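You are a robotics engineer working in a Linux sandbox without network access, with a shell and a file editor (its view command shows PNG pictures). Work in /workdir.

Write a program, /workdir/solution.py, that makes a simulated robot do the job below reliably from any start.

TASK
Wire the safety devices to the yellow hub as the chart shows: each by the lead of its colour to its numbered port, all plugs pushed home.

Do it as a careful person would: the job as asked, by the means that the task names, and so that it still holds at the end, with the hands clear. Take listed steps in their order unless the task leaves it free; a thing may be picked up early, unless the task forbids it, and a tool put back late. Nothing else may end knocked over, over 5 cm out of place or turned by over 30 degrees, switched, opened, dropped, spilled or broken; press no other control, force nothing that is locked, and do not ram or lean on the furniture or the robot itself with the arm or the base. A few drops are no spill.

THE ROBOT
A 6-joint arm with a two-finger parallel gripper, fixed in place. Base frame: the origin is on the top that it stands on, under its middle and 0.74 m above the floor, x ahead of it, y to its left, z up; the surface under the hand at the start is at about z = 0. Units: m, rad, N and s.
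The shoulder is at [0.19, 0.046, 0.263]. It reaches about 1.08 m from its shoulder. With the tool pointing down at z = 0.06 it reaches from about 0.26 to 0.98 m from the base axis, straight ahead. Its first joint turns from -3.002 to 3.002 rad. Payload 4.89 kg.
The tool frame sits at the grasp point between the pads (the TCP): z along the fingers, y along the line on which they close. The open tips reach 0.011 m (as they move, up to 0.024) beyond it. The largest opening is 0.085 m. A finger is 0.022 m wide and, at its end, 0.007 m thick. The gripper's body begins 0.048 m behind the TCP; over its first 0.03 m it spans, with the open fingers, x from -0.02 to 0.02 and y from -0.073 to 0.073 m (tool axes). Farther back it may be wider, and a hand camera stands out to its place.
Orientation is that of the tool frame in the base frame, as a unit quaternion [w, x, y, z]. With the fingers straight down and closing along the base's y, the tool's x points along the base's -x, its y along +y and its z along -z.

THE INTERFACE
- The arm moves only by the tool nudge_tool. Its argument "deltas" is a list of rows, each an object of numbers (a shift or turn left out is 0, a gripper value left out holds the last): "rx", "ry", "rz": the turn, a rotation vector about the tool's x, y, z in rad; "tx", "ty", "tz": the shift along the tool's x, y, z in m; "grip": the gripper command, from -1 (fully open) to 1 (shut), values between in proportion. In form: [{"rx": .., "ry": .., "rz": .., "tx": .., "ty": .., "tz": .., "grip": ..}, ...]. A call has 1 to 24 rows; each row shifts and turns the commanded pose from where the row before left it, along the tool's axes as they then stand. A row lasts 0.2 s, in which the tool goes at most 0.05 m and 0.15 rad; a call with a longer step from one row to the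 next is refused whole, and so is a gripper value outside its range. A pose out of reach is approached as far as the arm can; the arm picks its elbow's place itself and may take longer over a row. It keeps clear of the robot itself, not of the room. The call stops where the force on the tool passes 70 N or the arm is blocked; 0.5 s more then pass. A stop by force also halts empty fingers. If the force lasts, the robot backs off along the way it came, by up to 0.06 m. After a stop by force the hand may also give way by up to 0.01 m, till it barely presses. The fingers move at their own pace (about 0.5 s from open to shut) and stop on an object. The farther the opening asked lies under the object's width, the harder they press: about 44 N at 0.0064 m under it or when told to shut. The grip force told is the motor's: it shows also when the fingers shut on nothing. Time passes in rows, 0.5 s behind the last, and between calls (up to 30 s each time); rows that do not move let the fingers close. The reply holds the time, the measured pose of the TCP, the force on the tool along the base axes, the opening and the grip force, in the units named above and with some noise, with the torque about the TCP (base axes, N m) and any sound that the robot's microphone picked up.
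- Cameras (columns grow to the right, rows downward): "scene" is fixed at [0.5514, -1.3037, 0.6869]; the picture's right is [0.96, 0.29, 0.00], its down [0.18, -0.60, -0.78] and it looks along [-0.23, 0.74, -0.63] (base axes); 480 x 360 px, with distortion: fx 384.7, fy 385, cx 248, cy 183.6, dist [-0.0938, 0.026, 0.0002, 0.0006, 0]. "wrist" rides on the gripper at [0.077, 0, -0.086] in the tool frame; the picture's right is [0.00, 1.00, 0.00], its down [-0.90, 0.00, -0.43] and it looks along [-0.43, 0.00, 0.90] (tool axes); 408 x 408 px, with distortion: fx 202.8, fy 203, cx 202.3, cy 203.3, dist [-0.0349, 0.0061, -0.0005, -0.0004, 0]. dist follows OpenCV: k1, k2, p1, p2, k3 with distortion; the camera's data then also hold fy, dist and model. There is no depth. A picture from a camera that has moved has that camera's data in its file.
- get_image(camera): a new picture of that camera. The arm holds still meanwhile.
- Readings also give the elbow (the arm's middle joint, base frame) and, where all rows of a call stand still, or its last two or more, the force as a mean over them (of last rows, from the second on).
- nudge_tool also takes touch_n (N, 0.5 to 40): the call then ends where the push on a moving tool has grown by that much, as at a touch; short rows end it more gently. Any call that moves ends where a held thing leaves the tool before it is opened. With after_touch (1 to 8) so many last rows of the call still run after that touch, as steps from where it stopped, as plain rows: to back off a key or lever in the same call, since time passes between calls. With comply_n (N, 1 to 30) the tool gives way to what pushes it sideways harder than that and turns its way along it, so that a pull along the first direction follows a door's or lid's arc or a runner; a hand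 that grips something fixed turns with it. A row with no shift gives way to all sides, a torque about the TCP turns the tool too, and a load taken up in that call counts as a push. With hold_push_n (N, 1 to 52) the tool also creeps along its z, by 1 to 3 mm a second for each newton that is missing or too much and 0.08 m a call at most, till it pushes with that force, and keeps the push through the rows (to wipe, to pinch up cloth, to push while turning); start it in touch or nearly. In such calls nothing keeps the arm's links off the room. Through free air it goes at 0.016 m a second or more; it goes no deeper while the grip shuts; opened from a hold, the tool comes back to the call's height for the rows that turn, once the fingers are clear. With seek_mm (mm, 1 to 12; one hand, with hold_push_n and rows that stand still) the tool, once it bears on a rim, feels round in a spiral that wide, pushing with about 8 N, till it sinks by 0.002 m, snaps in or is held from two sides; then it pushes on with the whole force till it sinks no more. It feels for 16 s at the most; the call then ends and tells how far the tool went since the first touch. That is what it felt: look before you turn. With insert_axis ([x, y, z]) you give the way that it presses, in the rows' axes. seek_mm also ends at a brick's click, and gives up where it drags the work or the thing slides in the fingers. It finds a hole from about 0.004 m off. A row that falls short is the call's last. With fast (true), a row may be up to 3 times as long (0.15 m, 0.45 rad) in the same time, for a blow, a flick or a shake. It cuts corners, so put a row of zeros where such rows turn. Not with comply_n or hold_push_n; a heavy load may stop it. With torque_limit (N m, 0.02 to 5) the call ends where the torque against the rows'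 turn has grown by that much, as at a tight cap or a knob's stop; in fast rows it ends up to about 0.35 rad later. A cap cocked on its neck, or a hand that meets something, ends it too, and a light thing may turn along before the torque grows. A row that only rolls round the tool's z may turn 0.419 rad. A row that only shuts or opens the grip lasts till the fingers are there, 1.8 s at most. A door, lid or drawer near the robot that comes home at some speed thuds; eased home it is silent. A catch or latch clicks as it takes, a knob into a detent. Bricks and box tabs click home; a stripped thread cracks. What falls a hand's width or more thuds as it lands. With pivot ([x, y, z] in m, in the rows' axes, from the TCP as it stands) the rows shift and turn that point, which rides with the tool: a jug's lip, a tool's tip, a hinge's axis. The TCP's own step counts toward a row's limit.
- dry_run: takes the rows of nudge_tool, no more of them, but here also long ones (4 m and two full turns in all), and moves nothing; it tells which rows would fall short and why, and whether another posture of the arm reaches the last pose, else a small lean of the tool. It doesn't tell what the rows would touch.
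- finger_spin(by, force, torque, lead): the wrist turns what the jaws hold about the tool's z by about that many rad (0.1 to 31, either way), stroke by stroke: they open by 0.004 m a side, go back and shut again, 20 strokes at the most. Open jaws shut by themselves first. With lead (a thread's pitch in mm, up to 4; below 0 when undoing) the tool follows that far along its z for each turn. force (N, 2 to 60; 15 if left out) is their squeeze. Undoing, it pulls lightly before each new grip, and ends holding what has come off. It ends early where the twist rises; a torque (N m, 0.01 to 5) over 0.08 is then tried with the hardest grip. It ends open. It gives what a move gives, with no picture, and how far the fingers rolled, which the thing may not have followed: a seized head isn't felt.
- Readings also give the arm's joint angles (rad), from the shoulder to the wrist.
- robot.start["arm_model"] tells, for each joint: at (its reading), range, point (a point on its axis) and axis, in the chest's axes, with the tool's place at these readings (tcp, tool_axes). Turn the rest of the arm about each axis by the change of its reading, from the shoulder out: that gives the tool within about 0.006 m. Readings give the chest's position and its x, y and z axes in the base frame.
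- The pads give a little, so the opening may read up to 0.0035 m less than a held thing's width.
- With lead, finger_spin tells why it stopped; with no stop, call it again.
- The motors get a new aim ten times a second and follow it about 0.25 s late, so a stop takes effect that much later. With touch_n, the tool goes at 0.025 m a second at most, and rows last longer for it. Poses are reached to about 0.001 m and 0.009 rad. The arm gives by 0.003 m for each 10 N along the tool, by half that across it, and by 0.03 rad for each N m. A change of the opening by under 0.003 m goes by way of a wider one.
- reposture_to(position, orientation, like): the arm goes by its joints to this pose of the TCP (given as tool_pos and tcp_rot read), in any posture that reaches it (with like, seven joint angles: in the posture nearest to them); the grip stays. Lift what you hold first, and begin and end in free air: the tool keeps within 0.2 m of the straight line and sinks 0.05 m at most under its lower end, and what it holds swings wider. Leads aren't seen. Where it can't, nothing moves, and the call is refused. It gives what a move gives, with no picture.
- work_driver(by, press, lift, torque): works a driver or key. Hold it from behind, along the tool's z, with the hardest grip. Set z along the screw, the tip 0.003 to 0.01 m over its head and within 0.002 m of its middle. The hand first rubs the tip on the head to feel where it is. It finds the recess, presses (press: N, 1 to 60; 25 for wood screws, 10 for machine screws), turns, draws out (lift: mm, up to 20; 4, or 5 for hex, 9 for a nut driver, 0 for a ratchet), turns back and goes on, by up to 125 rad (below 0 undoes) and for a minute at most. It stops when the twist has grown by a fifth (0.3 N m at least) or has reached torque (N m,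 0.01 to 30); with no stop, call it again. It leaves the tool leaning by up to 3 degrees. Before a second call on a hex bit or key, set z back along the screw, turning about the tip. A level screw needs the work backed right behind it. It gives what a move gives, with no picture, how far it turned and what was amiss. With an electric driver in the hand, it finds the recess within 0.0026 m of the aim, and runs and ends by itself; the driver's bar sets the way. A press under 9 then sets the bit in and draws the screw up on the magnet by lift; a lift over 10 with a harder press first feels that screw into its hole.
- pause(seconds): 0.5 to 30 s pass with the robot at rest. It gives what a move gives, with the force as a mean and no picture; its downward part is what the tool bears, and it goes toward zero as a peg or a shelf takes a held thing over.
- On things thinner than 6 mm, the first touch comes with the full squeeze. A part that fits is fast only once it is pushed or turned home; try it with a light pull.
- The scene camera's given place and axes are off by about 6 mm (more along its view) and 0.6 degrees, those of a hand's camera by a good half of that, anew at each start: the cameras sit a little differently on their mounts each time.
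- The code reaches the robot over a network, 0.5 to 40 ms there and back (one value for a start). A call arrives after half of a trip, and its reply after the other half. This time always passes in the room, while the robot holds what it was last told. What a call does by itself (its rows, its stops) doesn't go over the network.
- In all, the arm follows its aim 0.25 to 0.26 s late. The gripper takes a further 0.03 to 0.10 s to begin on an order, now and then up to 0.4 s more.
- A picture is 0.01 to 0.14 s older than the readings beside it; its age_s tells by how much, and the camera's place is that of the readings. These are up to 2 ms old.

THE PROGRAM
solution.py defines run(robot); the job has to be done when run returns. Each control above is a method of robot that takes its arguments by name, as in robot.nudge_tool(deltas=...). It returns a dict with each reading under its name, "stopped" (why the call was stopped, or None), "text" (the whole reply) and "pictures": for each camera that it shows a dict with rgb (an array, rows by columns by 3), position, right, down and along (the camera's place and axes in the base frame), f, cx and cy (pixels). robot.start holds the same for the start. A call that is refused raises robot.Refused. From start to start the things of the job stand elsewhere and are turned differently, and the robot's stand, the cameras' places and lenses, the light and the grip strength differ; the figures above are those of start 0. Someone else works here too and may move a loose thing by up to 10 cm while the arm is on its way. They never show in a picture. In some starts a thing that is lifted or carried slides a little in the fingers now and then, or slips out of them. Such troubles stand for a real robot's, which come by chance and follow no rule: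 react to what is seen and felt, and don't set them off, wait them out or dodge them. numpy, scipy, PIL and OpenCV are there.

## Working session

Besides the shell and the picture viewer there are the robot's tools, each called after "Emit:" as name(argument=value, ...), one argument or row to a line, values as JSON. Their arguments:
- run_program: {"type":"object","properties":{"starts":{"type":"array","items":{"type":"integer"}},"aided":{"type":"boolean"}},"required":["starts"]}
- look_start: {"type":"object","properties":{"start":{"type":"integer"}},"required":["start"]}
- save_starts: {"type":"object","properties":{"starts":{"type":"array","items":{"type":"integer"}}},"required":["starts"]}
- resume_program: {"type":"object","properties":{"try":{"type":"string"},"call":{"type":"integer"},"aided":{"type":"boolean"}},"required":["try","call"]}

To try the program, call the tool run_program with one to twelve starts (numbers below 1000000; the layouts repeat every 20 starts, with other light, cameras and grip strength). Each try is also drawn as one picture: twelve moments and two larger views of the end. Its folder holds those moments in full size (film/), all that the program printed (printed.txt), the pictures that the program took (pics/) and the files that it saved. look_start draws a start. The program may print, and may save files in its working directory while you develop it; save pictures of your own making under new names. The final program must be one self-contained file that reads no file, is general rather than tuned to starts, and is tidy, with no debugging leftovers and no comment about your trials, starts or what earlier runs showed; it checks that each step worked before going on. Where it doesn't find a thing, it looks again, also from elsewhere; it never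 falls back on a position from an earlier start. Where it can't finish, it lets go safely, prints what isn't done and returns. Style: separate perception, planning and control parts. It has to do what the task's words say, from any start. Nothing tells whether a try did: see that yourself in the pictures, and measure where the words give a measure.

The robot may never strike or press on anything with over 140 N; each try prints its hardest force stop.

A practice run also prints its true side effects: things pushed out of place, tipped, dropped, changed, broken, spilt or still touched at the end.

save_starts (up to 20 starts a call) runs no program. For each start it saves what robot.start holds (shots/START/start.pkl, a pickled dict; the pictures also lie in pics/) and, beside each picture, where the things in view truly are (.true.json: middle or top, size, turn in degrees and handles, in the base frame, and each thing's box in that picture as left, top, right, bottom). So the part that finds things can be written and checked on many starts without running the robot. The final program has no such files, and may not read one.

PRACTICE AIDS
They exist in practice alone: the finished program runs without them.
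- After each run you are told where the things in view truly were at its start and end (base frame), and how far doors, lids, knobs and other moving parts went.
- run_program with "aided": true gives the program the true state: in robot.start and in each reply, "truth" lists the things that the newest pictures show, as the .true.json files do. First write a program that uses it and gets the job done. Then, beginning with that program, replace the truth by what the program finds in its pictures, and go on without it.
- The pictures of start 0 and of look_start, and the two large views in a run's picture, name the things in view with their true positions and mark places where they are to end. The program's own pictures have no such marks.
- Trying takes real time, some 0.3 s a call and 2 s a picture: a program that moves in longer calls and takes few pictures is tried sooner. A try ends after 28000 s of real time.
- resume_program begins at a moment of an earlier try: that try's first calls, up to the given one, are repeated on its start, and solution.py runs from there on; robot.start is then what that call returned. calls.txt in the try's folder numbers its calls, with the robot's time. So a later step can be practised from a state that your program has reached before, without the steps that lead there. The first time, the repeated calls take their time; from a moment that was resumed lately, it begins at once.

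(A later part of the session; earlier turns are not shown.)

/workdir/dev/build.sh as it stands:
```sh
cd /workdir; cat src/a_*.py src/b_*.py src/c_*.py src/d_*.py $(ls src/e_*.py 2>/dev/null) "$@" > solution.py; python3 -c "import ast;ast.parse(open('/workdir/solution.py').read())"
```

```bash
cd /workdir && cat src/e_job.py dev/tail_log.py dev/lib.py
```

```text
# ======================================================================================
# The job
# ======================================================================================

AJAR = 0.024
# Where loose plugs are looked for, in the board frame.
SEARCH_SPOTS = ([-0.03, 0, 0.02], [0.01, -0.3, 0], [0.01, 0.34, 0], [-0.16, -0.42, 0], [0.02, 0.5, 0])


class Job:
    """Knows what is plugged in where, and works through the steps that are left."""

    def __init__(self, robot):
        self.arm = Arm(robot)
        self.board = self.chart = None
        self.mount = np.zeros(6)
        self.leads = []
        self.in_port, self.in_device = set(), set()
        self.last_seen = {}
        self.held = None

    # ---- Moving and looking

    @property
    def back(self):
        return self.board.yaw + np.pi

    def port(self, lead):
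        return self.board.to_base(PORTS[lead.port])

    def socket(self, lead):
        return self.board.to_base(SOCKETS[lead.device])

    def planner(self, without=None):
        """A planner that knows the seated plugs, but for that in the port of `without`."""
        occupied = [PORTS[lead.port] for lead in self.in_port if lead != without]
        occupied += [SOCKETS[lead.device] for lead in self.in_device]
        return Planner(self.board, furniture(self.board, self.chart, occupied))

    def travel(self, goal, *then, opening=None, step=0.04):
        hand = hand_spheres(max(self.arm.opening, opening or 0))
        way = self.planner().way(self.arm.aim, goal, hand)
        if way is None:
            raise Setback("no free way for the arm")
        self.arm.move(*way, *then, opening=opening, step=step)

    def view(self):
        view = self.arm.picture()
        view.eye = remounted(view.eye, self.mount)
        return view

    def view_from(self, pose):
        self.travel(pose)
        return self.view()

    def views_of(self, target, distance, yaw):
        """Two views of the target, side by side, from a place that the arm can get to."""
        planner, hand = self.planner(), hand_spheres(self.arm.opening)
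        options = grid([0.15, 0.4, 0.65, 0.9, -0.15], [0, 0.5, -0.5, 1.0, -1.0, 1.6, -1.6], [0, 0.05])
        for pitch, swing, more in sorted(options, key=lambda o: abs(o[0] - 0.15) + 0.5 * abs(o[1]) + 4 * o[2]):
            middle = looking_at(target, distance + more, yaw + swing, pitch)
            pair = [middle.shifted(side * 0.055 * middle.R[:, 1]) for side in (-1, 1)]
            if all(planner.clearance(pose, hand) > 0.02 for pose in pair):
                pair.sort(key=lambda pose: np.linalg.norm(pose.p - self.arm.pose.p))
                return [self.view_from(pose) for pose in pair]
        raise Setback("no place to look from")

    # ---- Getting to know the bench

    def survey(self):
        arm = self.arm
        arm.move(arm.pose.shifted(max(0, 0.36 - arm.pose.p[2]) * UP), opening=AJAR)
        self.board = find_board(arm.picture("scene"))
        self.measure_board()
        self.read_leads()
        for spot in SEARCH_SPOTS[1:3]:
            views = self.views_of(self.board.to_base(spot), 0.4, self.back)
            for lead in self.leads:
                if lead not in self.last_seen:
                    self.loose_plugs(lead, views)

    def measure_board(self):
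        self.mount = np.zeros(6)
        views = [self.view_from(looking_at(self.board.to_base([-0.09, 0, 0.04]), 0.36, self.back, 0.55))]
        self.board = snap_to_sockets(views[0], find_board(views[0]) or self.board)
        for distance, swing, pitch in ((0.25, 0.7, 0.55), (0.25, 0, 1.05), (0.25, -0.7, 0.55), (0.24, 0, 0.05)):
            target = self.board.to_base([-0.04, 0, 0.04])
            views.append(self.view_from(looking_at(target, distance, self.back + swing, pitch)))
        self.board, self.mount, agreement = calibrate(views, self.board)
        log("board", self.board.p, np.degrees(self.board.yaw), self.mount, agreement)
        if agreement < 0.5:
            raise Setback("the sockets were not seen well enough")

    def read_leads(self):
        view = self.view_from(looking_at(self.board.to_base([-0.3, 0, 0.11]), 0.38, self.back, 0.95))
        self.chart = find_chart(view, self.board)
        self.leads, margin = read_chart(view, self.chart)
        log("chart", self.board.to_local(self.chart.p), self.leads, margin)

    # ---- Finding and picking up a plug

    def loose_plugs(self, lead, views):
        """The lead's plugs in these views that are in no socket."""
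        seats = self.board.to_base(np.vstack([PORTS, SOCKETS]) + (GRIP_POINT - PIN_LENGTH) * UP)
        plugs = [plug for plug in find_plugs(views, self.board, self.chart, lead.colour)
                 if plug.axis[2] > -0.85 or np.linalg.norm(seats - plug.middle, axis=1).min() > 0.015]
        plugs = plugs[:2 - (lead in self.in_device) - (lead in self.in_port)]
        plugs = [plug for plug in plugs if plug.quality > plugs[0].quality - 0.12]
        log_plugs(self, lead, views, plugs)
        if plugs:
            self.last_seen[lead] = np.mean([plug.middle for plug in plugs], 0)
        return plugs

    def locate(self, lead):
        """Looks where the lead was last seen, then elsewhere. Returns its loose plugs and the views."""
        spots = [self.board.to_base(spot) for spot in SEARCH_SPOTS]
        looks = [(self.last_seen[lead], 0.3)] if lead in self.last_seen else []
        for target, distance in looks + [(spot, 0.36) for spot in spots]:
            try:
                views = self.views_of(target, distance, self.back)
            except Setback:
                continue
            plugs = self.loose_plugs(lead, views)
            if plugs and plugs[0].quality > 0.7:
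                return plugs, views
        raise Setback(f"no loose {lead.colour} plug was found")

    def best_grasp(self, plugs, views, for_port):
        planner = self.planner()
        grasps = [grasp for plug in plugs for grasp in grasps_for(plug, planner, views, for_port)[:1]]
        return min(grasps, key=lambda grasp: grasp.cost, default=None)

    def pick(self, lead, grasp, views, for_port):
        """Takes a last look from just above the plug, then grips it."""
        arm = self.arm
        self.travel(grasp.pose.backed(HOVER), opening=grasp.opening)
        views = views + [self.view()]
        sights = [PlugSight(view, lead.colour) for view in views]
        plug = refine_plug(sights, self.board, grasp.plug.numbers)
        last = sights[-1].score(plug.numbers[None])[0]
        log_plugs(self, lead, views, [plug], last)
        if last < 0.55:
            raise Setback(f"the {lead.colour} plug is no longer where it was seen")
        grasps = [other for other in grasps_for(plug, self.planner(), views, for_port)
                  if np.linalg.norm(turn_between(other.pose.R, grasp.pose.R)) < 0.35]
        if not grasps:
            raise Setback(f"no room to grip the {lead.colour} plug")
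        grasp = grasps[0]
        arm.move(grasp.pose.backed(0.02), step=0.025, opening=grasp.opening)
        arm.move(grasp.pose, step=0.008)
        log("at grasp", np.round(arm.pose.to_local(plug.middle), 4), arm.reply["wrist_force"], grasp.cost, grasp.opening)
        arm.grip(0)
        self.held = in_hand(plug, arm.pose)
        log("held", self.held, np.degrees(np.arccos(self.held.axis[2])), arm.opening)
        if not self.is_holding():
            self.let_go()
            raise Setback(f"the grip on the {lead.colour} plug failed")

    def is_holding(self):
        return 0.0115 < self.arm.opening < 0.0165

    def let_go(self):
        self.held = None
        self.arm.grip(AJAR)
        self.arm.move(self.arm.aim.backed(0.05), step=0.02)

    def lift(self, height):
        """Takes the held plug up as near to this height as the arm gets."""
        planner, hand, start = self.planner(), hand_spheres(self.arm.opening), self.arm.aim.backed(0.03)
        radius = np.hypot(*(start.p - SHOULDER)[:2])
        outward = unit((start.p - SHOULDER) * [1, 1, 0]) * np.sign(0.6 - radius)
        for part, shift in itertools.product((1, 0.75, 0.5, 0.25), (0, 0.05, 0.1, 0.16)):
            top = start.shifted(part * max(height - start.p[2], 0) * UP + shift * outward)
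            if planner.clearance(top, hand) > 0.01 and planner.is_free(start, top, hand, 0.01):
                return self.arm.move(start, top, step=0.03)
        return self.arm.move(start, step=0.02)

    def bring_within_reach(self, lead, plugs, views):
        """Shifts a plug that cannot be gripped for the hub to where it can."""
        grasp = self.best_grasp(plugs, views, False)
        if grasp is None:
            raise Setback(f"the {lead.colour} plug cannot be gripped where it lies")
        self.pick(lead, grasp, views, False)
        raise Setback("not written")

    # ---- Plugging in

    def push_home(self, pose):
        """Inserts the held plug; `pose` has its tip on the socket."""
        arm = self.arm
        arm.move(pose.shifted(0.007 * UP), step=0.015)
        log_held(self)
        arm.sounds.clear()
        arm.press_down(20, 4)
        went = self.board.R.T @ (arm.pose.p - pose.p)
        log("pushed", np.round(went * 1000, 1), arm.sounds, arm.opening, arm.reply["time"])
        return self.is_holding() and -went[2] > 0.006 and arm.heard("snap")

    def plug_into_port(self, lead):
        """Finds a loose plug of the lead and puts it into the lead's port."""
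        arm = self.arm
        plugs, views = self.locate(lead)
        grasp = self.best_grasp(plugs, views, True)
        if grasp is None:
            return self.bring_within_reach(lead, plugs, views)
        self.pick(lead, grasp, views, True)
        self.lift(0.14 if lead in self.in_device else 0.3)
        pose = upright_over(self.port(lead), self.held, self.back)
        self.travel(pose.shifted(0.06 * UP), step=0.03)
        log_held(self)
        if not self.is_holding():
            self.let_go()
            raise Setback(f"the {lead.colour} plug slipped out of the fingers")
        if not self.push_home(pose):
            arm.move(pose.shifted(0.03 * UP), step=0.015)
            self.let_go()
            raise Setback(f"the {lead.colour} plug did not go into its port")
        self.in_port.add(lead)
        self.held = None
        arm.grip(AJAR)
        if lead in self.in_device:
            arm.move(arm.aim.backed(0.05), step=0.025)

    def move_to_device(self, lead):
        """Takes the plug in the port from above and moves it to the device. The fingers are around it."""
        arm, port = self.arm, self.port(lead)
        pitch = np.arccos(-arm.pose.R[2, 2])
        arm.move(*[around_seated(port, self.back, p) for p in np.linspace(pitch, rad(10), 5)[1:]], step=0.02)
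        arm.grip(0)
        self.held = in_hand(Plug(port + (GRIP_POINT - PIN_LENGTH) * UP, -UP, 1.0), arm.pose)
        arm.sounds.clear()
        arm.move(arm.aim.shifted(0.016 * UP), step=0.005)
        self.in_port.discard(lead)
        log("pulled", arm.sounds, arm.opening)
        pose = upright_over(self.socket(lead), self.held, self.back)
        arm.move(arm.aim.shifted(0.085 * UP), pose.shifted(0.08 * UP), pose.shifted(0.05 * UP), step=0.03)
        if not self.push_home(pose):
            arm.move(pose.shifted(0.06 * UP), step=0.015)
            self.let_go()
            raise Setback(f"the {lead.colour} plug did not go into its device")
        self.in_device.add(lead)
        self.held = None
        arm.grip(AJAR)
        arm.move(arm.aim.backed(0.05), arm.aim.backed(0.09).shifted(0.05 * self.board.R[:, 0]), step=0.025)
        side = np.sign(self.board.to_local(self.last_seen[lead])[1])
        self.last_seen[lead] = self.board.to_base([-0.03, SOCKETS[lead.device][1] + 0.13 * side, 0.02])

    # ---- The whole

    def crossing(self, lead):
        """How far the lead has to cross the board. Those that cross farthest go first."""
        side = np.sign(self.board.to_local(self.last_seen.get(lead, self.board.p))[1])
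        return -side * SOCKETS[lead.device][1]

    def work(self):
        self.survey()
        for lead in sorted(self.leads, key=self.crossing, reverse=True):
            for _ in range(4):
                try:
                    log("==", lead, self.arm.reply["time"])
                    self.plug_into_port(lead)
                    if lead in self.in_device:
                        break
                    self.move_to_device(lead)
                except Setback as setback:
                    log("SETBACK", setback)
                    if self.held is not None:
                        self.let_go()
        self.view_from(looking_at(self.board.to_base([-0.05, 0, 0.06]), 0.3, self.back, 0.9))
        print("done", len(self.in_port), len(self.in_device))


def run(robot):
    Job(robot).work()

import pickle as _pk, time as _tm
np.set_printoptions(precision=4,suppress=True,linewidth=250,legacy='1.25')
_f=open('log.txt','a'); _S={'n':0,'truth':None,'arm':None}
def log(*a):
    arm=_S['arm']
    print('%6.1f p%d'%(arm.reply['time'] if arm else 0,_S['n']),*a,file=_f,flush=True)
def _picture(self,camera='wrist'):
    o=self.robot.get_image(camera=camera); _S['n']+=1; _S['truth']=o.get('truth'); _S['arm']=self
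    _pk.dump(dict(pic=o['pictures'][camera],truth=o.get('truth'),tool=tuple(self.pose),time=self.reply['time'],opening=self.opening),open('v%03d.pkl'%_S['n'],'wb'))
    v=View(o['pictures'][camera]); v.n=_S['n']; return v
Arm.picture=_picture
_note=Arm.note
def _note2(self,reply,commanded=None):
    _S['arm']=self
    r=_note(self,reply,commanded)
    h=[l for l in reply['text'].splitlines() if l.startswith('heard')]
    if h or (reply['stopped'] and 'sank' not in reply['stopped']) or np.linalg.norm(reply['wrist_force'])>6 and not reply['stopped']: log('   *',h,(reply['stopped'] or '')[:70],reply['wrist_force'])
    return r
Arm.note=_note2
def _tp(colour):
    return [t for t in _S['truth'] or [] if t['name']==colour+' plug']
def log_plugs(job,lead,views,plugs,last=None):
    _pk.dump((tuple(job.board),tuple(job.chart),job.mount),open('cal.pk','wb'))
    s=''
    for p in plugs:
        c=p.tip-0.0275*p.axis; T=[t for t in _tp(lead.colour) if np.linalg.norm(t['centre']-c)<0.02]
        s+=' | %s yaw %.0f sl %.0f q %.2f'%(job.board.to_local(p.middle).round(3),np.degrees((p.numbers[3]-job.board.yaw+np.pi)%(2*np.pi)-np.pi),np.degrees(p.numbers[4]),p.quality)
        for t in T[:1]: s+=' err %s %.0f tsl %d'%(((c-t['centre'])*1000).round(1),(np.degrees(p.numbers[3])-t['yaw']+90+180)%360-180,90-t['tilt'])
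    if not plugs and _tp(lead.colour): s+=' truth '+str([(job.board.to_local(t['centre']).round(3),t['tilt']) for t in _tp(lead.colour)])
    log('see',lead.colour,[v.n for v in views],s,'' if last is None else 'last %.2f'%last)
def log_held(job):
    v=job.view(); a=job.arm; h=job.held; c=a.pose.to_base(h.tip-0.0275*h.axis)
    T=[t for t in _S['truth'] or [] if 'plug' in t['name'] and np.linalg.norm(t['centre']-c)<0.015]
    log('inhand',v.n,h.middle,h.axis,[(t['name'],(job.board.R.T@(t['centre']-c)*1000).round(1),t['tilt']) for t in T],a.opening)
import glob,pickle,json,time,sys,os
exec(''.join(open(f).read() for f in sorted(glob.glob('/workdir/src/[a-e]_*.py'))))
np.set_printoptions(precision=4,suppress=True,linewidth=200)
def survey(s,run='009'):
    out={}
    for f in sorted(glob.glob(f'/workdir/runs/{run}_start{s}/*.pkl')):
        d=pickle.load(open(f,'rb')); v=View(d['pic']); v.truth=d['truth']; v.tool=Pose(*d['tool']); out[d['name']]=v
    return out
def png(f):
    d=json.load(open(f[:-4]+'.json')); d['rgb']=cv2.imread(f)[:,:,::-1].copy(); return View(d)
def bgr(a,k=1):
    a=np.clip(np.asarray(a,np.float32)*255,0,255).astype(np.uint8)
    a=cv2.cvtColor(a,cv2.COLOR_GRAY2BGR) if a.ndim==2 else np.ascontiguousarray(a[:,:,::-1])
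    return cv2.resize(a,None,fx=k,fy=k,interpolation=cv2.INTER_CUBIC) if k!=1 else a
def sheet(out,ims,cols):
    h=max(i.shape[0] for i in ims); w=max(i.shape[1] for i in ims); M=np.zeros((-(-len(ims)//cols)*h,cols*w,3),np.uint8)
    for k,i in enumerate(ims): M[k//cols*h:k//cols*h+i.shape[0],k%cols*w:k%cols*w+i.shape[1]]=i
    cv2.imwrite(out,M)

def surveyed(s):
    V=survey(s); b,m=pickle.load(open('/workdir/dev/cal009.pkl','rb'))[s]
    for v in V.values(): v.eye=remounted(v.eye,m)
    return V,Pose(*b)
def true_plugs(truth,colour):
    out=[]
    for t in truth or []:
        if t['name']==colour+' plug':
            out.append((np.array(t['centre']),rad(t['yaw']-90),t['tilt']))
    return out
def draw(im,view,plug,k=1,col=(0,255,255)):
    a,b=view.project(plug.tip)*k+(k-1)/2,view.project(plug.tip-PLUG_LENGTH*plug.axis)*k+(k-1)/2
    cv2.line(im,tuple(np.round(a).astype(int)),tuple(np.round(b).astype(int)),col,1); cv2.circle(im,tuple(np.round(a).astype(int)),2,(255,0,255),-1)
    cv2.putText(im,'%.2f'%plug.quality,tuple(np.round(b).astype(int)),0,0.4,col,1)
```

```bash
cd /workdir && sh dev/build.sh dev/tail_log.py
```

```text
(no output)
```

Emit:
run_program(
  starts=[0,1,3,7],
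  aided=true,
)

```text
start 0: the program ran to its end; ended at 545 s after 319 calls; force stops 0; side effects: none; picture: runs/010_start0/film.png
truly, at the start (base frame, m): red lead middle [0.292, -0.932, 0.003]; red plug middle [0.406, -0.896, 0.007], turned 118.0 degrees; red plug middle [0.386, -0.858, 0.007], turned 118.0 degrees; green lead middle [0.289, -0.238, 0.003]; green plug middle [0.401, -0.264, 0.007], turned 78.0 degrees; green plug middle [0.41, -0.223, 0.007], turned 78.0 degrees; blue lead middle [0.102, -0.9, 0.003]; blue plug middle [0.216, -0.863, 0.007], turned 118.0 degrees; blue plug middle [0.196, -0.826, 0.007], turned 118.0 degrees; orange lead middle [0.303, -0.004, 0.003]; orange plug middle [0.394, -0.083, 0.007], turned 59.0 degrees; orange plug middle [0.415, -0.047, 0.007], turned 59.0 degrees; white lead middle [0.257, -0.74, 0.003]; white plug middle [0.372, -0.766, 0.007], turned 81.0 degrees; white plug middle [0.378, -0.725, 0.007], turned 81.0 degrees; purple lead middle [0.225, -0.161, 0.003]
truly, at the end (base frame, m): red lead middle [0.209, -0.611, 0.143]; red plug middle [0.264, -0.616, 0.034], turned 92.0 degrees; red plug middle [0.18, -0.677, 0.055], turned 86.0 degrees; green lead middle [0.166, -0.508, 0.084]; green plug middle [0.264, -0.386, 0.016], turned -40.0 degrees; green plug middle [0.18, -0.61, 0.055], turned 89.0 degrees; blue lead middle [0.219, -0.605, 0.105]; blue plug middle [0.292, -0.61, 0.055], turned 65.0 degrees; blue plug middle [0.18, -0.544, 0.055], turned 89.0 degrees; orange lead middle [0.17, -0.375, 0.081]; orange plug middle [0.235, -0.262, 0.01], turned -3.0 degrees; orange plug middle [0.18, -0.476, 0.055], turned 89.0 degrees; white lead middle [0.184, -0.503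, 0.11]; white plug middle [0.291, -0.53, 0.055], turned 81.0 degrees; white plug middle [0.18, -0.409, 0.055], turned 90.0 degrees; purple lead middle [0.104, -0.372, 0.076]
done 3 6

start 1: the program ran to its end; ended at 676 s after 365 calls; force stops 1, the hardest at 70 N; side effects: none; picture: runs/010_start1/film.png
truly, at the start (base frame, m): red lead middle [0.072, -0.91, 0.003]; red plug middle [0.187, -0.942, 0.007], turned 85.0 degrees; red plug middle [0.191, -0.9, 0.007], turned 85.0 degrees; green lead middle [0.258, -0.294, 0.01]; green plug middle [0.376, -0.318, 0.008], turned 91.0 degrees; green plug middle [0.374, -0.276, 0.007], turned 92.0 degrees; blue lead middle [0.239, -0.896, 0.003]; blue plug middle [0.359, -0.892, 0.007], turned 102.0 degrees; blue plug middle [0.351, -0.851, 0.007], turned 102.0 degrees; orange lead middle [0.231, -0.096, 0.003]; orange plug middle [0.35, -0.077, 0.007], turned 109.0 degrees; orange plug middle [0.336, -0.038, 0.007], turned 109.0 degrees; white lead middle [0.118, -0.798, 0.003]; white plug middle [0.237, -0.815, 0.007], turned 92.0 degrees; white plug middle [0.236, -0.773, 0.007], turned 92.0 degrees; purple lead middle [0.287, -0.222, 0.003]
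truly, at the end (base frame, m): red lead middle [0.194, -0.619, 0.114]; red plug middle [0.292, -0.57, 0.055], turned -135.0 degrees; red plug middle [0.18, -0.678, 0.055], turned 179.0 degrees; green lead middle [0.135, -0.534, 0.069]; green plug middle [0.18, -0.61, 0.055], turned 91.0 degrees; green plug middle [0.232, -0.425, 0.027], turned 165.0 degrees; blue lead middle [0.186, -0.622, 0.1]; blue plug middle [0.291, -0.61, 0.055], turned 46.0 degrees; blue plug middle [0.18, -0.544, 0.055], turned 90.0 degrees; orange lead middle [0.232, -0.633, 0.067]; orange plug middle [0.165, -0.763, 0.007], turned 112.0 degrees; orange plug middle [0.169, -0.469, 0.05], turned 103.0 degrees; white lead middle [0.146, -0.535, 0.102]; white plug middle [0.229, -0.675, 0.027], turned 43.0 degrees; white plug middle [0.179, -0.409, 0.055], turned 90.0 degrees; purple lead middle [0.199, -0.426, 0.142]
done 3 5

start 3: the program ran to its end; ended at 630 s after 389 calls; force stops 2, the hardest at 70 N; side effects: none; picture: runs/010_start3/film.png
truly, at the start (base frame, m): red lead middle [0.812, -0.39, 0.003]; red plug middle [0.912, -0.324, 0.007], turned 134.0 degrees; red plug middle [0.883, -0.294, 0.007], turned 134.0 degrees; green lead middle [0.391, 0.032, 0.003]; green plug middle [0.481, 0.112, 0.007], turned 142.0 degrees; green plug middle [0.448, 0.138, 0.007], turned 142.0 degrees; blue lead middle [0.68, -0.579, 0.003]; blue plug middle [0.765, -0.494, 0.007], turned 145.0 degrees; blue plug middle [0.73, -0.47, 0.007], turned 145.0 degrees; orange lead middle [0.204, 0.145, 0.003]; orange plug middle [0.321, 0.173, 0.007], turned 113.0 degrees; orange plug middle [0.304, 0.212, 0.007], turned 113.0 degrees; white lead middle [0.637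, -0.471, 0.003]; white plug middle [0.717, -0.381, 0.007], turned 148.0 degrees; white plug middle [0.681, -0.359, 0.007], turned 148.0 degrees; purple lead middle [0.25, -0.014, 0.003]
truly, at the end (base frame, m): red lead middle [0.535, -0.248, 0.09]; red plug middle [0.622, -0.189, 0.048], turned -45.0 degrees; red plug middle [0.593, -0.179, 0.047], turned -17.0 degrees; green lead middle [0.492, -0.229, 0.112]; green plug middle [0.552, -0.14, 0.055], turned -89.0 degrees; green plug middle [0.559, -0.304, 0.055], turned 135.0 degrees; blue lead middle [0.586, -0.296, 0.109]; blue plug middle [0.512, -0.257, 0.055], turned -180.0 degrees; blue plug middle [0.638, -0.225, 0.055], turned -179.0 degrees; orange lead middle [0.459, -0.142, 0.155]; orange plug middle [0.496, -0.083, 0.055], turned 103.0 degrees; orange plug middle [0.464, -0.209, 0.055], turned 134.0 degrees; white lead middle [0.485, -0.215, 0.098]; white plug middle [0.417, -0.162, 0.055], turned 136.0 degrees; white plug middle [0.581, -0.168, 0.055], turned -170.0 degrees; purple lead middle [0.249, -0.013, 0.003]
done 4 4

start 7: the program ran to its end; ended at 596 s after 344 calls; force stops 3, the hardest at 70 N; side effects: none; picture: runs/010_start7/film.png
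truly, at the start (base frame, m): red lead middle [0.841, -0.6, 0.003]; red plug middle [0.88, -0.487, 0.007], turned 171.0 degrees; red plug middle [0.838, -0.481, 0.007], turned 171.0 degrees; green lead middle [0.329, -0.021, 0.003]; green plug middle [0.424, 0.053, 0.007], turned 138.0 degrees; green plug middle [0.393, 0.081, 0.007], turned 138.0 degrees; blue lead middle [0.73, -0.429, 0.003]; blue plug middle [0.844, -0.391, 0.007], turned 118.0 degrees; blue plug middle [0.824, -0.354, 0.007], turned 118.0 degrees; orange lead middle [0.294, 0.087, 0.003]; orange plug middle [0.365, 0.184, 0.007], turned 153.0 degrees; orange plug middle [0.328, 0.203, 0.007], turned 153.0 degrees; white lead middle [0.607, -0.477, 0.004]; white plug middle [0.703, -0.404, 0.008], turned 136.0 degrees; white plug middle [0.672, -0.376, 0.007], turned 137.0 degrees; purple lead middle [0.226, 0.008, 0.005]
truly, at the end (base frame, m): red lead middle [0.587, -0.284, 0.147]; red plug middle [0.616, -0.241, 0.035], turned 136.0 degrees; red plug middle [0.607, -0.351, 0.055], turned 133.0 degrees; green lead middle [0.504, -0.231, 0.111]; green plug middle [0.552, -0.141, 0.055], turned 68.0 degrees; green plug middle [0.559, -0.304, 0.055], turned 134.0 degrees; blue lead middle [0.581, -0.271, 0.109]; blue plug middle [0.638, -0.224, 0.055], turned 118.0 degrees; blue plug middle [0.512, -0.257, 0.055], turned 135.0 degrees; orange lead middle [0.496, -0.163, 0.065]; orange plug middle [0.496, -0.083, 0.055], turned 179.0 degrees; orange plug middle [0.464, -0.21, 0.055], turned 134.0 degrees; white lead middle [0.496, -0.271, 0.1]; white plug middle [0.656, -0.334, 0.023], turned 81.0 degrees; white plug middle [0.417, -0.162, 0.055], turned 135.0 degrees; purple lead middle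 [0.596, -0.122, 0.023]
done 3 5
```

```bash
cd /workdir && cut -c1-230 runs/010_start0/log.txt
```

```text
  13.0 p6 board [ 0.2904 -0.5084 -0.0001] -0.1313757406688514 [-0.0006 -0.0014  0.0034  0.0016  0.0004  0.0039] 0.9666666666666667
  16.2 p7 chart [-0.198   0.0041  0.0001] [Lead(colour='red', device=0, port=1), Lead(colour='green', device=1, port=3), Lead(colour='blue', device=2, port=0), Lead(colour='orange', device=3, port=5), Lead(colour='white', device=4
  21.5 p9 see red [8, 9]  | [ 0.111 -0.388  0.007] yaw 28 sl 0 q 0.90 err [-1.7  1.1 -0.1] -1 tsl 0 | [ 0.091 -0.351  0.007] yaw 28 sl 0 q 0.89 err [-1.6  0.3 -0.1] -0 tsl 0 
  21.5 p9 see green [8, 9]  truth [(array([0.11 , 0.245, 0.007]), 90), (array([0.119, 0.286, 0.007]), 90)] 
  21.5 p9 see blue [8, 9]  | [-0.079 -0.355  0.007] yaw 29 sl 0 q 0.88 err [-1.8  1.6 -0.1] 1 tsl 0 | [-0.099 -0.318  0.007] yaw 28 sl -0 q 0.88 err [-1.8  1.4 -0.1] -0 tsl 0 
  21.5 p9 see orange [8, 9]  | [-0.166  0.224  0.012] yaw 80 sl 12 q 0.74 
  21.5 p9 see white [8, 9]  | [ 0.083 -0.214  0.007] yaw -10 sl 0 q 0.90 err [-1.   2.  -0.1] -1 tsl 0 | [ 0.076 -0.255  0.007] yaw -9 sl 0 q 0.90 err [-1.3  1.5 -0.1] -0 tsl 0 
  21.5 p9 see purple [8, 9]  
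  36.1 p11 see green [10, 11]  | [0.103 0.246 0.007] yaw -12 sl 0 q 0.85 err [-2.6  0.3 -0.1] 0 tsl 0 | [0.112 0.287 0.007] yaw -11 sl 0 q 0.84 err [-2.7  0.5 -0.1] 1 tsl 0 
  36.1 p11 see purple [10, 11]  | [0.047 0.343 0.007] yaw -14 sl -0 q 0.84 | [0.038 0.301 0.009] yaw -13 sl -13 q 0.82 
  36.1 p11 == Lead(colour='green', device=1, port=3) 36.1
  42.1 p13 see green [12, 13]  | [0.103 0.247 0.007] yaw -11 sl -0 q 0.86 err [-2.6  1.  -0.1] 0 tsl 0 | [0.112 0.288 0.007] yaw -12 sl 0 q 0.86 err [-2.6  1.  -0.1] -0 tsl 0 
  45.5 p14 see green [12, 13, 14]  | [0.112 0.288 0.007] yaw -12 sl -0 q 0.84 err [-2.4  1.  -0.1] -0 tsl 0 last 0.81
  48.6 p14 at grasp [0.0004 0.0001 0.0195] [0.6, 0.0, 3.8] 0.06585876917017908 0.029
  49.7 p14    * []  [-0.4, 2.2, 8.9]
  49.7 p14 held Plug(middle=array([0.0001, 0.    , 0.02  ]), axis=array([-0.9674,  0.    ,  0.2532]), quality=0.8390235384716368) 75.33059796571311 0.0145
  56.4 p15 inhand 15 [0.0001 0.     0.02  ] [-0.9674  0.      0.2532] [('green plug', array([ 0.1,  0.2, -2.3]), 1)] 0.0139
  58.0 p16 inhand 16 [0.0001 0.     0.02  ] [-0.9674  0.      0.2532] [('green plug', array([-0.3,  0.2, -2. ]), 1)] 0.0139
  64.6 p16    * ['heard: snap'] stopped in row 3: it sank and bears again, or is held from two sides;  [-0.1, 0.8, 1.1]
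  64.6 p16 pushed [  2.5  -1.3 -12.2] ['heard: snap'] 0.0139 64.6
  71.1 p16    * ['heard: pop']  [0.7, -0.3, 0.2]
  71.1 p16 pulled ['heard: pop'] 0.0141
  75.3 p17 inhand 17 [-0.      0.      0.0129] [-0.1753  0.      0.9845] [('green plug', array([ 2.2,  0.3, -0.9]), 2)] 0.0141
  81.3 p17    * ['heard: snap'] stopped in row 3: it sank and bears again, or is held from two sides;  [-0.6, 0.1, 1.1]
  81.3 p17 pushed [ -0.1  -1.5 -12.4] ['heard: snap'] 0.0141 81.3
  83.9 p17 == Lead(colour='green', device=1, port=3) 83.9
  86.9 p19 see green [18, 19]  | [-0.029  0.121  0.019] yaw 59 sl 6 q 0.91 err [-1.9 -0.1  1.9] -178 tsl 7 
  86.9 p19 SETBACK the green plug cannot be gripped where it lies
  86.9 p19 == Lead(colour='green', device=1, port=3) 86.9
  91.2 p21 see green [20, 21]  | [-0.029  0.122  0.015] yaw 59 sl 0 q 0.92 err [-1.6  0.7 -2.1] -178 tsl 7 
  91.2 p21 SETBACK the green plug cannot be gripped where it lies
  91.2 p21 == Lead(colour='green', device=1, port=3) 91.2
  95.4 p23 see green [22, 23]  | [-0.029  0.122  0.015] yaw 59 sl 0 q 0.91 err [-1.8  0.7 -2.1] -178 tsl 7 
  95.4 p23 SETBACK the green plug cannot be gripped where it lies
  95.4 p23 == Lead(colour='white', device=4, port=2) 95.4
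 100.7 p25 see white [24, 25]  | [ 0.082 -0.214  0.007] yaw -9 sl -0 q 0.90 err [-1.5  1.7 -0.1] -0 tsl 0 | [ 0.076 -0.256  0.007] yaw -9 sl 0 q 0.89 err [-1.5  1.  -0.1] -0 tsl 0 
 106.0 p26 see white [24, 25, 26]  | [ 0.081 -0.214  0.009] yaw -9 sl -2 q 0.89 err [-2.3  1.8  2.1] 0 tsl 0 last 0.87
 109.1 p26 at grasp [0.0005 0.0001 0.0178] [0.6, -0.4, 0.4] 0.0 0.029
 110.0 p26 held Plug(middle=array([0.0008, 0.    , 0.0181]), axis=array([-0.9656, -0.    ,  0.2601]), quality=0.8933610454340623) 74.92150029643571 0.0144
 116.7 p27 inhand 27 [0.0008 0.     0.0181] [-0.9656 -0.      0.2601] [('white plug', array([-1.5, -0.1, -2.3]), 1)] 0.0143
 118.3 p28 inhand 28 [0.0008 0.     0.0181] [-0.9656 -0.      0.2601] [('white plug', array([-1.8, -0. , -2.1]), 1)] 0.0143
 126.3 p28    * ['heard: snap'] stopped in row 3: it sank and bears again, or is held from two sides;  [-0.5, 0.7, 0.9]
 126.3 p28 pushed [  5.1  -2.1 -11.9] ['heard: snap'] 0.0143 126.3
 132.8 p28    * ['heard: pop']  [0.4, -0.8, -0.3]
 132.8 p28 pulled ['heard: pop'] 0.0142
 137.0 p29 inhand 29 [0.     0.     0.0128] [-0.1714  0.      0.9852] [('white plug', array([ 2.6,  0.1, -1.2]), 2)] 0.0139
 147.4 p29    * ['heard: snap'] stopped in row 3: it sank and bears again, or is held from two sides;  [-0.6, 0.5, 1.2]
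 147.4 p29 pushed [  0.7  -1.8 -12.2] ['heard: snap'] 0.0139 147.4
 150.2 p29 == Lead(colour='white', device=4, port=2) 150.2
 153.0 p31 see white [30, 31]  | [-0.058 -0.077  0.028] yaw -52 sl 35 q 0.83 err [-0.8  2.   0.9] -4 tsl 29 
 157.8 p32 see white [30, 31, 32]  | [-0.059 -0.077  0.028] yaw -51 sl 34 q 0.84 err [-1.   2.   1.3] -3 tsl 29 last 0.86
 160.8 p32 at grasp [ 0.0008 -0.0004  0.0194] [2.5, -0.3, 0.5] 1.3729582374635438 0.022
 161.7 p32 held Plug(middle=array([0.0005, 0.    , 0.0193]), axis=array([-0.9963,  0.    ,  0.0858]), quality=0.8375522068123726) 85.07838763270712 0.0149
 166.4 p33 inhand 33 [0.0005 0.     0.0193] [-0.9963  0.      0.0858] [('white plug', array([ 0.5, -0.4, -2.3]), 6)] 0.0149
 168.0 p34 inhand 34 [0.0005 0.     0.0193] [-0.9963  0.      0.0858] [('white plug', array([ 0.8, -0.4, -2. ]), 6)] 0.0149
 172.9 p34    * ['heard: snap'] stopped in row 3: it sank and bears again, or is held from two sides;  [0.6, -0.3, 1.9]
 172.9 p34 pushed [  1.2  -1.2 -12.8] ['heard: snap'] 0.0149 172.9
 175.0 p34 == Lead(colour='blue', device=2, port=0) 175.0
 179.9 p36 see blue [35, 36]  | [-0.08  -0.356  0.007] yaw 28 sl 0 q 0.87 err [-2.1  0.9 -0.1] 0 tsl 0 | [-0.1   -0.318  0.007] yaw 27 sl -0 q 0.87 err [-2.   1.6 -0.1] -1 tsl 0 
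 182.7 p37 see blue [35, 36, 37]  | [-0.099 -0.319  0.007] yaw 28 sl 0 q 0.85 err [-1.7  1.1 -0.1] -0 tsl 0 last 0.83
 185.7 p37 at grasp [-0.0012 -0.0001  0.0195] [-2.0, -0.9, 1.2] 0.0 0.029
 187.0 p37 held Plug(middle=array([-0.0009, -0.    ,  0.0202]), axis=array([-0.967,  0.   ,  0.255]), quality=0.8529921612231797) 75.22927740867297 0.0143
 193.7 p38 inhand 38 [-0.0009 -0.      0.0202] [-0.967  0.     0.255] [('blue plug', array([ 0.4,  0.1, -1.3]), 0)] 0.0143
 195.3 p39 inhand 39 [-0.0009 -0.      0.0202] [-0.967  0.     0.255] [('blue plug', array([-0.1,  0. , -0.8]), 0)] 0.0143
 200.1 p39    * ['heard: snap'] stopped in row 3: it sank and bears again, or is held from two sides;  [0.2, -0.3, 2.6]
 200.1 p39 pushed [  2.6  -1.  -12.9] ['heard: snap'] 0.0143 200.1
 206.8 p39    * ['heard: pop']  [-0.1, 0.8, -0.3]
 206.8 p39 pulled ['heard: pop'] 0.0145
 210.6 p40 inhand 40 [0.0005 0.     0.0121] [-0.1734  0.      0.9849] [('blue plug', array([ 2.1,  0. , -1.9]), 1)] 0.0145
 214.5 p40    * ['heard: snap'] stopped in row 3: it sank and bears again, or is held from two sides;  [-0.3, -0.8, 1.0]
 214.5 p40 pushed [ -0.2  -1.7 -12.1] ['heard: snap'] 0.0145 214.5
 217.2 p40 == Lead(colour='blue', device=2, port=0) 217.2
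 219.9 p42 see blue [41, 42]  | [-0.074 -0.228  0.018] yaw -48 sl 24 q 0.89 err [-2.6  2.4 -0.2] 15 tsl 28 
 224.4 p43 see blue [41, 42, 43]  | [-0.074 -0.228  0.018] yaw -49 sl 27 q 0.87 err [-2.4  2.4 -0.5] 14 tsl 28 last 0.82
 227.7 p43 at grasp [ 0.0007 -0.0001  0.015 ] [-0.1, -0.2, 1.3] 0.0 0.029
 228.8 p43 held Plug(middle=array([ 0.0007, -0.    ,  0.015 ]), axis=array([-0.9655, -0.    ,  0.2603]), quality=0.8664240414467895) 74.91186601126783 0.0152
 233.9 p44 inhand 44 [ 0.0007 -0.      0.015 ] [-0.9655 -0.      0.2603] [('blue plug', array([ 1.3, -0.5, -2.7]), 1)] 0.0152
 235.5 p45 inhand 45 [ 0.0007 -0.      0.015 ] [-0.9655 -0.      0.2603] [('blue plug', array([ 1.6,  0.2, -2.3]), 1)] 0.0152
 239.8 p45    * ['heard: snap'] stopped in row 3: it sank and bears again, or is held from two sides;  [0.0, -0.7, 1.3]
 239.8 p45 pushed [  1.2  -1.1 -11.7] ['heard: snap'] 0.0152 239.8
 241.8 p45 == Lead(colour='orange', device=3, port=5) 241.8
 246.8 p47 see orange [46, 47]  | [0.099 0.431 0.007] yaw -30 sl 0 q 0.82 err [-0.1  3.1 -0.1] 1 tsl 0 | [0.12  0.467 0.007] yaw -34 sl -0 q 0.82 err [ 0.1  2.3 -0.1] -3 tsl 0 
 250.6 p48 see orange [46, 47, 48]  | [0.118 0.466 0.007] yaw -31 sl 0 q 0.90 err [-1.2  1.7 -0.1] -1 tsl 0 last 0.90
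 253.6 p48 at grasp [-0.0014  0.0002  0.0184] [-0.2, -0.2, -0.4] 1.4989314 0.022
 254.5 p48 held Plug(middle=array([-0.0013,  0.    ,  0.0185]), axis=array([-0.9966, -0.    ,  0.0829]), quality=0.8961335905376879) 85.2451182639978 0.0141
 261.4 p49 inhand 49 [-0.0013  0.      0.0185] [-0.9966 -0.      0.0829] [('orange plug', array([ 0.4,  0. , -2.6]), 1)] 0.0138
 263.0 p50 inhand 50 [-0.0013  0.      0.0185] [-0.9966 -0.      0.0829] [('orange plug', array([-0.1, -0.3, -2.1]), 1)] 0.0138
 269.2 p50    * ['heard: snap'] stopped in row 3: it sank and bears again, or is held from two sides;  [0.5, 0.3, 0.6]
 269.2 p50 pushed [  2.1  -1.2 -12.1] ['heard: snap'] 0.0138 269.2
 276.5 p50    * ['heard: pop']  [-0.5, 0.3, -0.6]
 276.5 p50 pulled ['heard: pop'] 0.0144
 280.6 p51 inhand 51 [-0.0001  0.      0.0126] [-0.1773  0.      0.9842] [('orange plug', array([ 1.7, -0. , -1.5]), 1)] 0.0144
 285.0 p51    * ['heard: snap'] stopped in row 3: it sank and bears again, or is held from two sides;  [0.3, 0.3, 0.5]
 285.0 p51 pushed [  0.3  -2.  -12.4] ['heard: snap'] 0.014 285.0
 287.7 p51 == Lead(colour='orange', device=3, port=5) 287.7
 290.6 p53 see orange [52, 53]  | [-0.025  0.298  0.017] yaw 59 sl 3 q 0.91 err [-1.3  1.2  1.2] 5 tsl 8 
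 295.0 p54 see orange [52, 53, 54]  | [-0.025  0.299  0.014] yaw 59 sl 1 q 0.89 err [-1.1  2.2 -1. ] 5 tsl 8 last 0.87
 298.1 p54 at grasp [0.0004 0.0004 0.0172] [-0.6, 0.6, 0.2] 0.39124584 0.029
 299.0 p54 held Plug(middle=array([0.0004, 0.    , 0.0171]), axis=array([-0.9652, -0.    ,  0.2614]), quality=0.8945010979290569) 74.84959839555374 0.0143
 304.7 p55 inhand 55 [0.0004 0.     0.0171] [-0.9652 -0.      0.2614] [('orange plug', array([-0.8,  0.2,  2.2]), 5)] 0.0143
 306.3 p56 inhand 56 [0.0004 0.     0.0171] [-0.9652 -0.      0.2614] [('orange plug', array([-1. ,  0.1,  1.9]), 6)] 0.0143
 311.5 p56    * ['heard: snap'] stopped in row 3: it sank and bears again, or is held from two sides;  [0.1, -0.6, 1.7]
 311.5 p56 pushed [  1.8  -1.5 -16.6] ['heard: snap'] 0.0143 311.5
 313.6 p56 == Lead(colour='red', device=0, port=1) 313.6
 319.3 p58 see red [57, 58]  | [ 0.11  -0.388  0.007] yaw 27 sl -0 q 0.90 err [-2.3  1.3 -0.1] -1 tsl 0 | [ 0.091 -0.351  0.007] yaw 28 sl -0 q 0.90 err [-1.8  0.6 -0.1] -0 tsl 0 
 322.8 p59 see red [57, 58, 59]  | [ 0.091 -0.351  0.007] yaw 28 sl -0 q 0.89 err [-1.5  0.5 -0.1] -0 tsl 0 last 0.88
 326.5 p59 at grasp [-0.0005  0.0009  0.0202] [0.6, 0.1, -0.4] 0.78 0.029
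 327.4 p59 held Plug(middle=array([-0.0005,  0.    ,  0.0207]), axis=array([-0.9964, -0.    ,  0.0842]), quality=0.8940839400158209) 85.16806184243804 0.0145
 334.3 p60 inhand 60 [-0.0005  0.      0.0207] [-0.9964 -0.      0.0842] [('red plug', array([ 0.6,  0.3, -1.3]), 1)] 0.0145
 335.9 p61 inhand 61 [-0.0005  0.      0.0207] [-0.9964 -0.      0.0842] [('red plug', array([ 0.4,  0.1, -1.4]), 1)] 0.0145
 342.7 p61    * ['heard: snap'] stopped in row 3: it sank and bears again, or is held from two sides;  [-0.5, -0.1, 0.7]
 342.7 p61 pushed [  2.1  -1.6 -13. ] ['heard: snap'] 0.0145 342.7
 350.0 p61    * ['heard: pop']  [-0.2, 0.3, -0.3]
 350.0 p61 pulled ['heard: pop'] 0.0147
 354.1 p62 inhand 62 [0.0003 0.     0.0128] [-0.1714  0.      0.9852] [('red plug', array([ 1.4,  0.4, -1.2]), 1)] 0.0147
 357.8 p62    * ['heard: snap'] stopped in row 3: it sank and bears again, or is held from two sides;  [-0.9, 0.1, 1.3]
 357.8 p62 pushed [  0.2  -1.6 -11.9] ['heard: snap'] 0.0147 357.8
 360.4 p62 == Lead(colour='red', device=0, port=1) 360.4
 363.4 p64 see red [63, 64]  | [-0.038 -0.253  0.007] yaw -6 sl 0 q 0.89 err [-1.5  1.3 -1.1] 2 tsl 3 
 367.3 p65 see red [63, 64, 65]  | [-0.038 -0.253  0.008] yaw -5 sl -1 q 0.89 err [-1.4  1.   0.3] 2 tsl 3 last 0.88
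 370.4 p65 at grasp [0.0003 0.0009 0.0186] [-0.3, 0.3, 0.3] 0.0 0.029
 371.3 p65 held Plug(middle=array([0.0005, 0.    , 0.019 ]), axis=array([-0.9658,  0.    ,  0.2591]), quality=0.8861076854598798) 74.98209703608752 0.0144
 376.8 p66 inhand 66 [0.0005 0.     0.019 ] [-0.9658  0.      0.2591] [('red plug', array([-0.3,  0. , -1.6]), 4)] 0.0144
 378.4 p67 inhand 67 [0.0005 0.     0.019 ] [-0.9658  0.      0.2591] [('red plug', array([-0.6, -0.5, -1.9]), 4)] 0.0144
 386.2 p67 pushed [ 4.  -1.6 -7.4] [] 0.0144 386.2
 389.8 p67 SETBACK the red plug did not go into its port
 389.8 p67 == Lead(colour='red', device=0, port=1) 389.8
 394.2 p69 see red [68, 69]  | [-0.028 -0.104  0.041] yaw -58 sl 70 q 0.89 err [-1.3  2.1  2.7] -60 tsl 73 
 394.2 p69 SETBACK the red plug cannot be gripped where it lies
 394.2 p69 == Lead(colour='red', device=0, port=1) 394.2
 398.6 p71 see red [70, 71]  | [-0.034 -0.099  0.041] yaw 135 sl -42 q 0.62 err [-10.   10.7  10.2] 133 tsl 73 
 402.9 p73 see red [72, 73]  | [-0.181 -0.182  0.015] yaw 101 sl -30 q 0.66 
 408.0 p75 see red [74, 75]  | [-0.028 -0.104  0.041] yaw -53 sl 70 q 0.90 err [-1.   2.2  2.8] -55 tsl 73 
 408.0 p75 SETBACK the red plug cannot be gripped where it lies
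 408.0 p75 == Lead(colour='purple', device=5, port=4) 408.0
 415.1 p77 see purple [76, 77]  | [0.045 0.335 0.007] yaw -13 sl 0 q 0.86 | [0.035 0.303 0.007] yaw -8 sl 0 q 0.85 
 418.6 p78 see purple [76, 77, 78]  | [0.045 0.335 0.007] yaw -14 sl -0 q 0.85 last 0.83
 421.6 p78 at grasp [-0.0001 -0.0014  0.0178] [0.0, -0.2, 0.5] 0.2702312433242995 0.029
 422.7 p78 held Plug(middle=array([ 0.0001, -0.    ,  0.0185]), axis=array([-0.9962, -0.    ,  0.087 ]), quality=0.8466281261126167) 85.00925763489766 0.0143
 429.4 p79 inhand 79 [ 0.0001 -0.      0.0185] [-0.9962 -0.      0.087 ] [] 0.0143
 431.0 p80 inhand 80 [ 0.0001 -0.      0.0185] [-0.9962 -0.      0.087 ] [] 0.0143
 436.8 p80    * ['heard: snap'] stopped in row 3: it sank and bears again, or is held from two sides;  [-0.2, -0.3, 0.6]
 436.8 p80 pushed [  1.9  -1.  -11.7] ['heard: snap'] 0.0143 436.8
 444.1 p80    * ['heard: pop']  [0.6, 0.4, -0.7]
 444.1 p80 pulled ['heard: pop'] 0.0143
 448.3 p81 inhand 81 [0.0002 0.     0.0127] [-0.1734  0.      0.9849] [] 0.0143
 456.4 p81 pushed [ 1.4 -1.6 -7.9] [] 0.0143 456.4
 460.3 p81 SETBACK the purple plug did not go into its device
 460.3 p81 == Lead(colour='purple', device=5, port=4) 460.3
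 463.7 p83 see purple [82, 83]  | [-0.035  0.204  0.017] yaw 36 sl 23 q 0.89 | [-0.068  0.214  0.018] yaw 82 sl 27 q 0.88 
 467.3 p84 see purple [82, 83, 84]  | [-0.035  0.205  0.019] yaw 34 sl 20 q 0.87 last 0.87
 470.4 p84 at grasp [0.0004 0.0002 0.0154] [-0.1, -0.3, -0.1] 0.022187047 0.029
 471.4 p84 held Plug(middle=array([0.0004, 0.    , 0.0154]), axis=array([-0.9667, -0.    ,  0.2559]), quality=0.8746407169790199) 75.17565642637642 0.0152
 477.3 p85 inhand 85 [0.0004 0.     0.0154] [-0.9667 -0.      0.2559] [] 0.0152
 478.8 p86 inhand 86 [0.0004 0.     0.0154] [-0.9667 -0.      0.2559] [] 0.0152
 487.1 p86 pushed [ 6.  -1.4 -8.4] [] 0.0152 487.1
 490.6 p86 SETBACK the purple plug did not go into its port
 490.6 p86 == Lead(colour='purple', device=5, port=4) 490.6
 495.0 p88 see purple [87, 88]  | [-0.046  0.121  0.039] yaw -24 sl -10 q 0.91 | [-0.12   0.218  0.017] yaw 4 sl 22 q 0.91 
 498.9 p89 see purple [87, 88, 89]  | [-0.045  0.121  0.039] yaw -25 sl -12 q 0.90 last 0.87
 501.9 p89 at grasp [ 0.0014 -0.0001  0.0156] [-0.7, 0.3, -0.3] 0.6053357405687757 0.029
 502.9 p89 held Plug(middle=array([0.0014, 0.    , 0.0156]), axis=array([-0.9963, -0.    ,  0.0857]), quality=0.8958808920095795) 85.08160498330362 0.0145
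 505.6 p89    * ['heard: pop']  [-0.8, 0.1, -1.3]
 510.4 p90 inhand 90 [0.0014 0.     0.0156] [-0.9963 -0.      0.0857] [] 0.0141
 511.9 p91 inhand 91 [0.0014 0.     0.0156] [-0.9963 -0.      0.0857] [] 0.0141
 518.2 p91    * ['heard: snap'] stopped in row 3: it sank and bears again, or is held from two sides;  [-0.7, -0.6, 2.3]
 518.2 p91 pushed [  2.6  -1.8 -12.2] ['heard: snap'] 0.0141 518.2
 525.5 p91    * ['heard: pop']  [0.4, 0.8, -0.5]
 525.5 p91 pulled ['heard: pop'] 0.0143
 529.6 p92 inhand 92 [0.    0.    0.013] [-0.1792  0.      0.9838] [] 0.0143
 534.7 p92    * ['heard: snap'] stopped in row 3: it sank and bears again, or is held from two sides;  [-0.2, -0.8, 0.2]
 534.7 p92 pushed [ -0.   -1.2 -12.3] ['heard: snap'] 0.0143 534.7
 537.5 p92 == Lead(colour='purple', device=5, port=4) 537.5
 540.5 p94 see purple [93, 94]  | [-0.142  0.214  0.007] yaw 7 sl -0 q 0.90 
 540.5 p94 SETBACK the purple plug cannot be gripped where it lies
```

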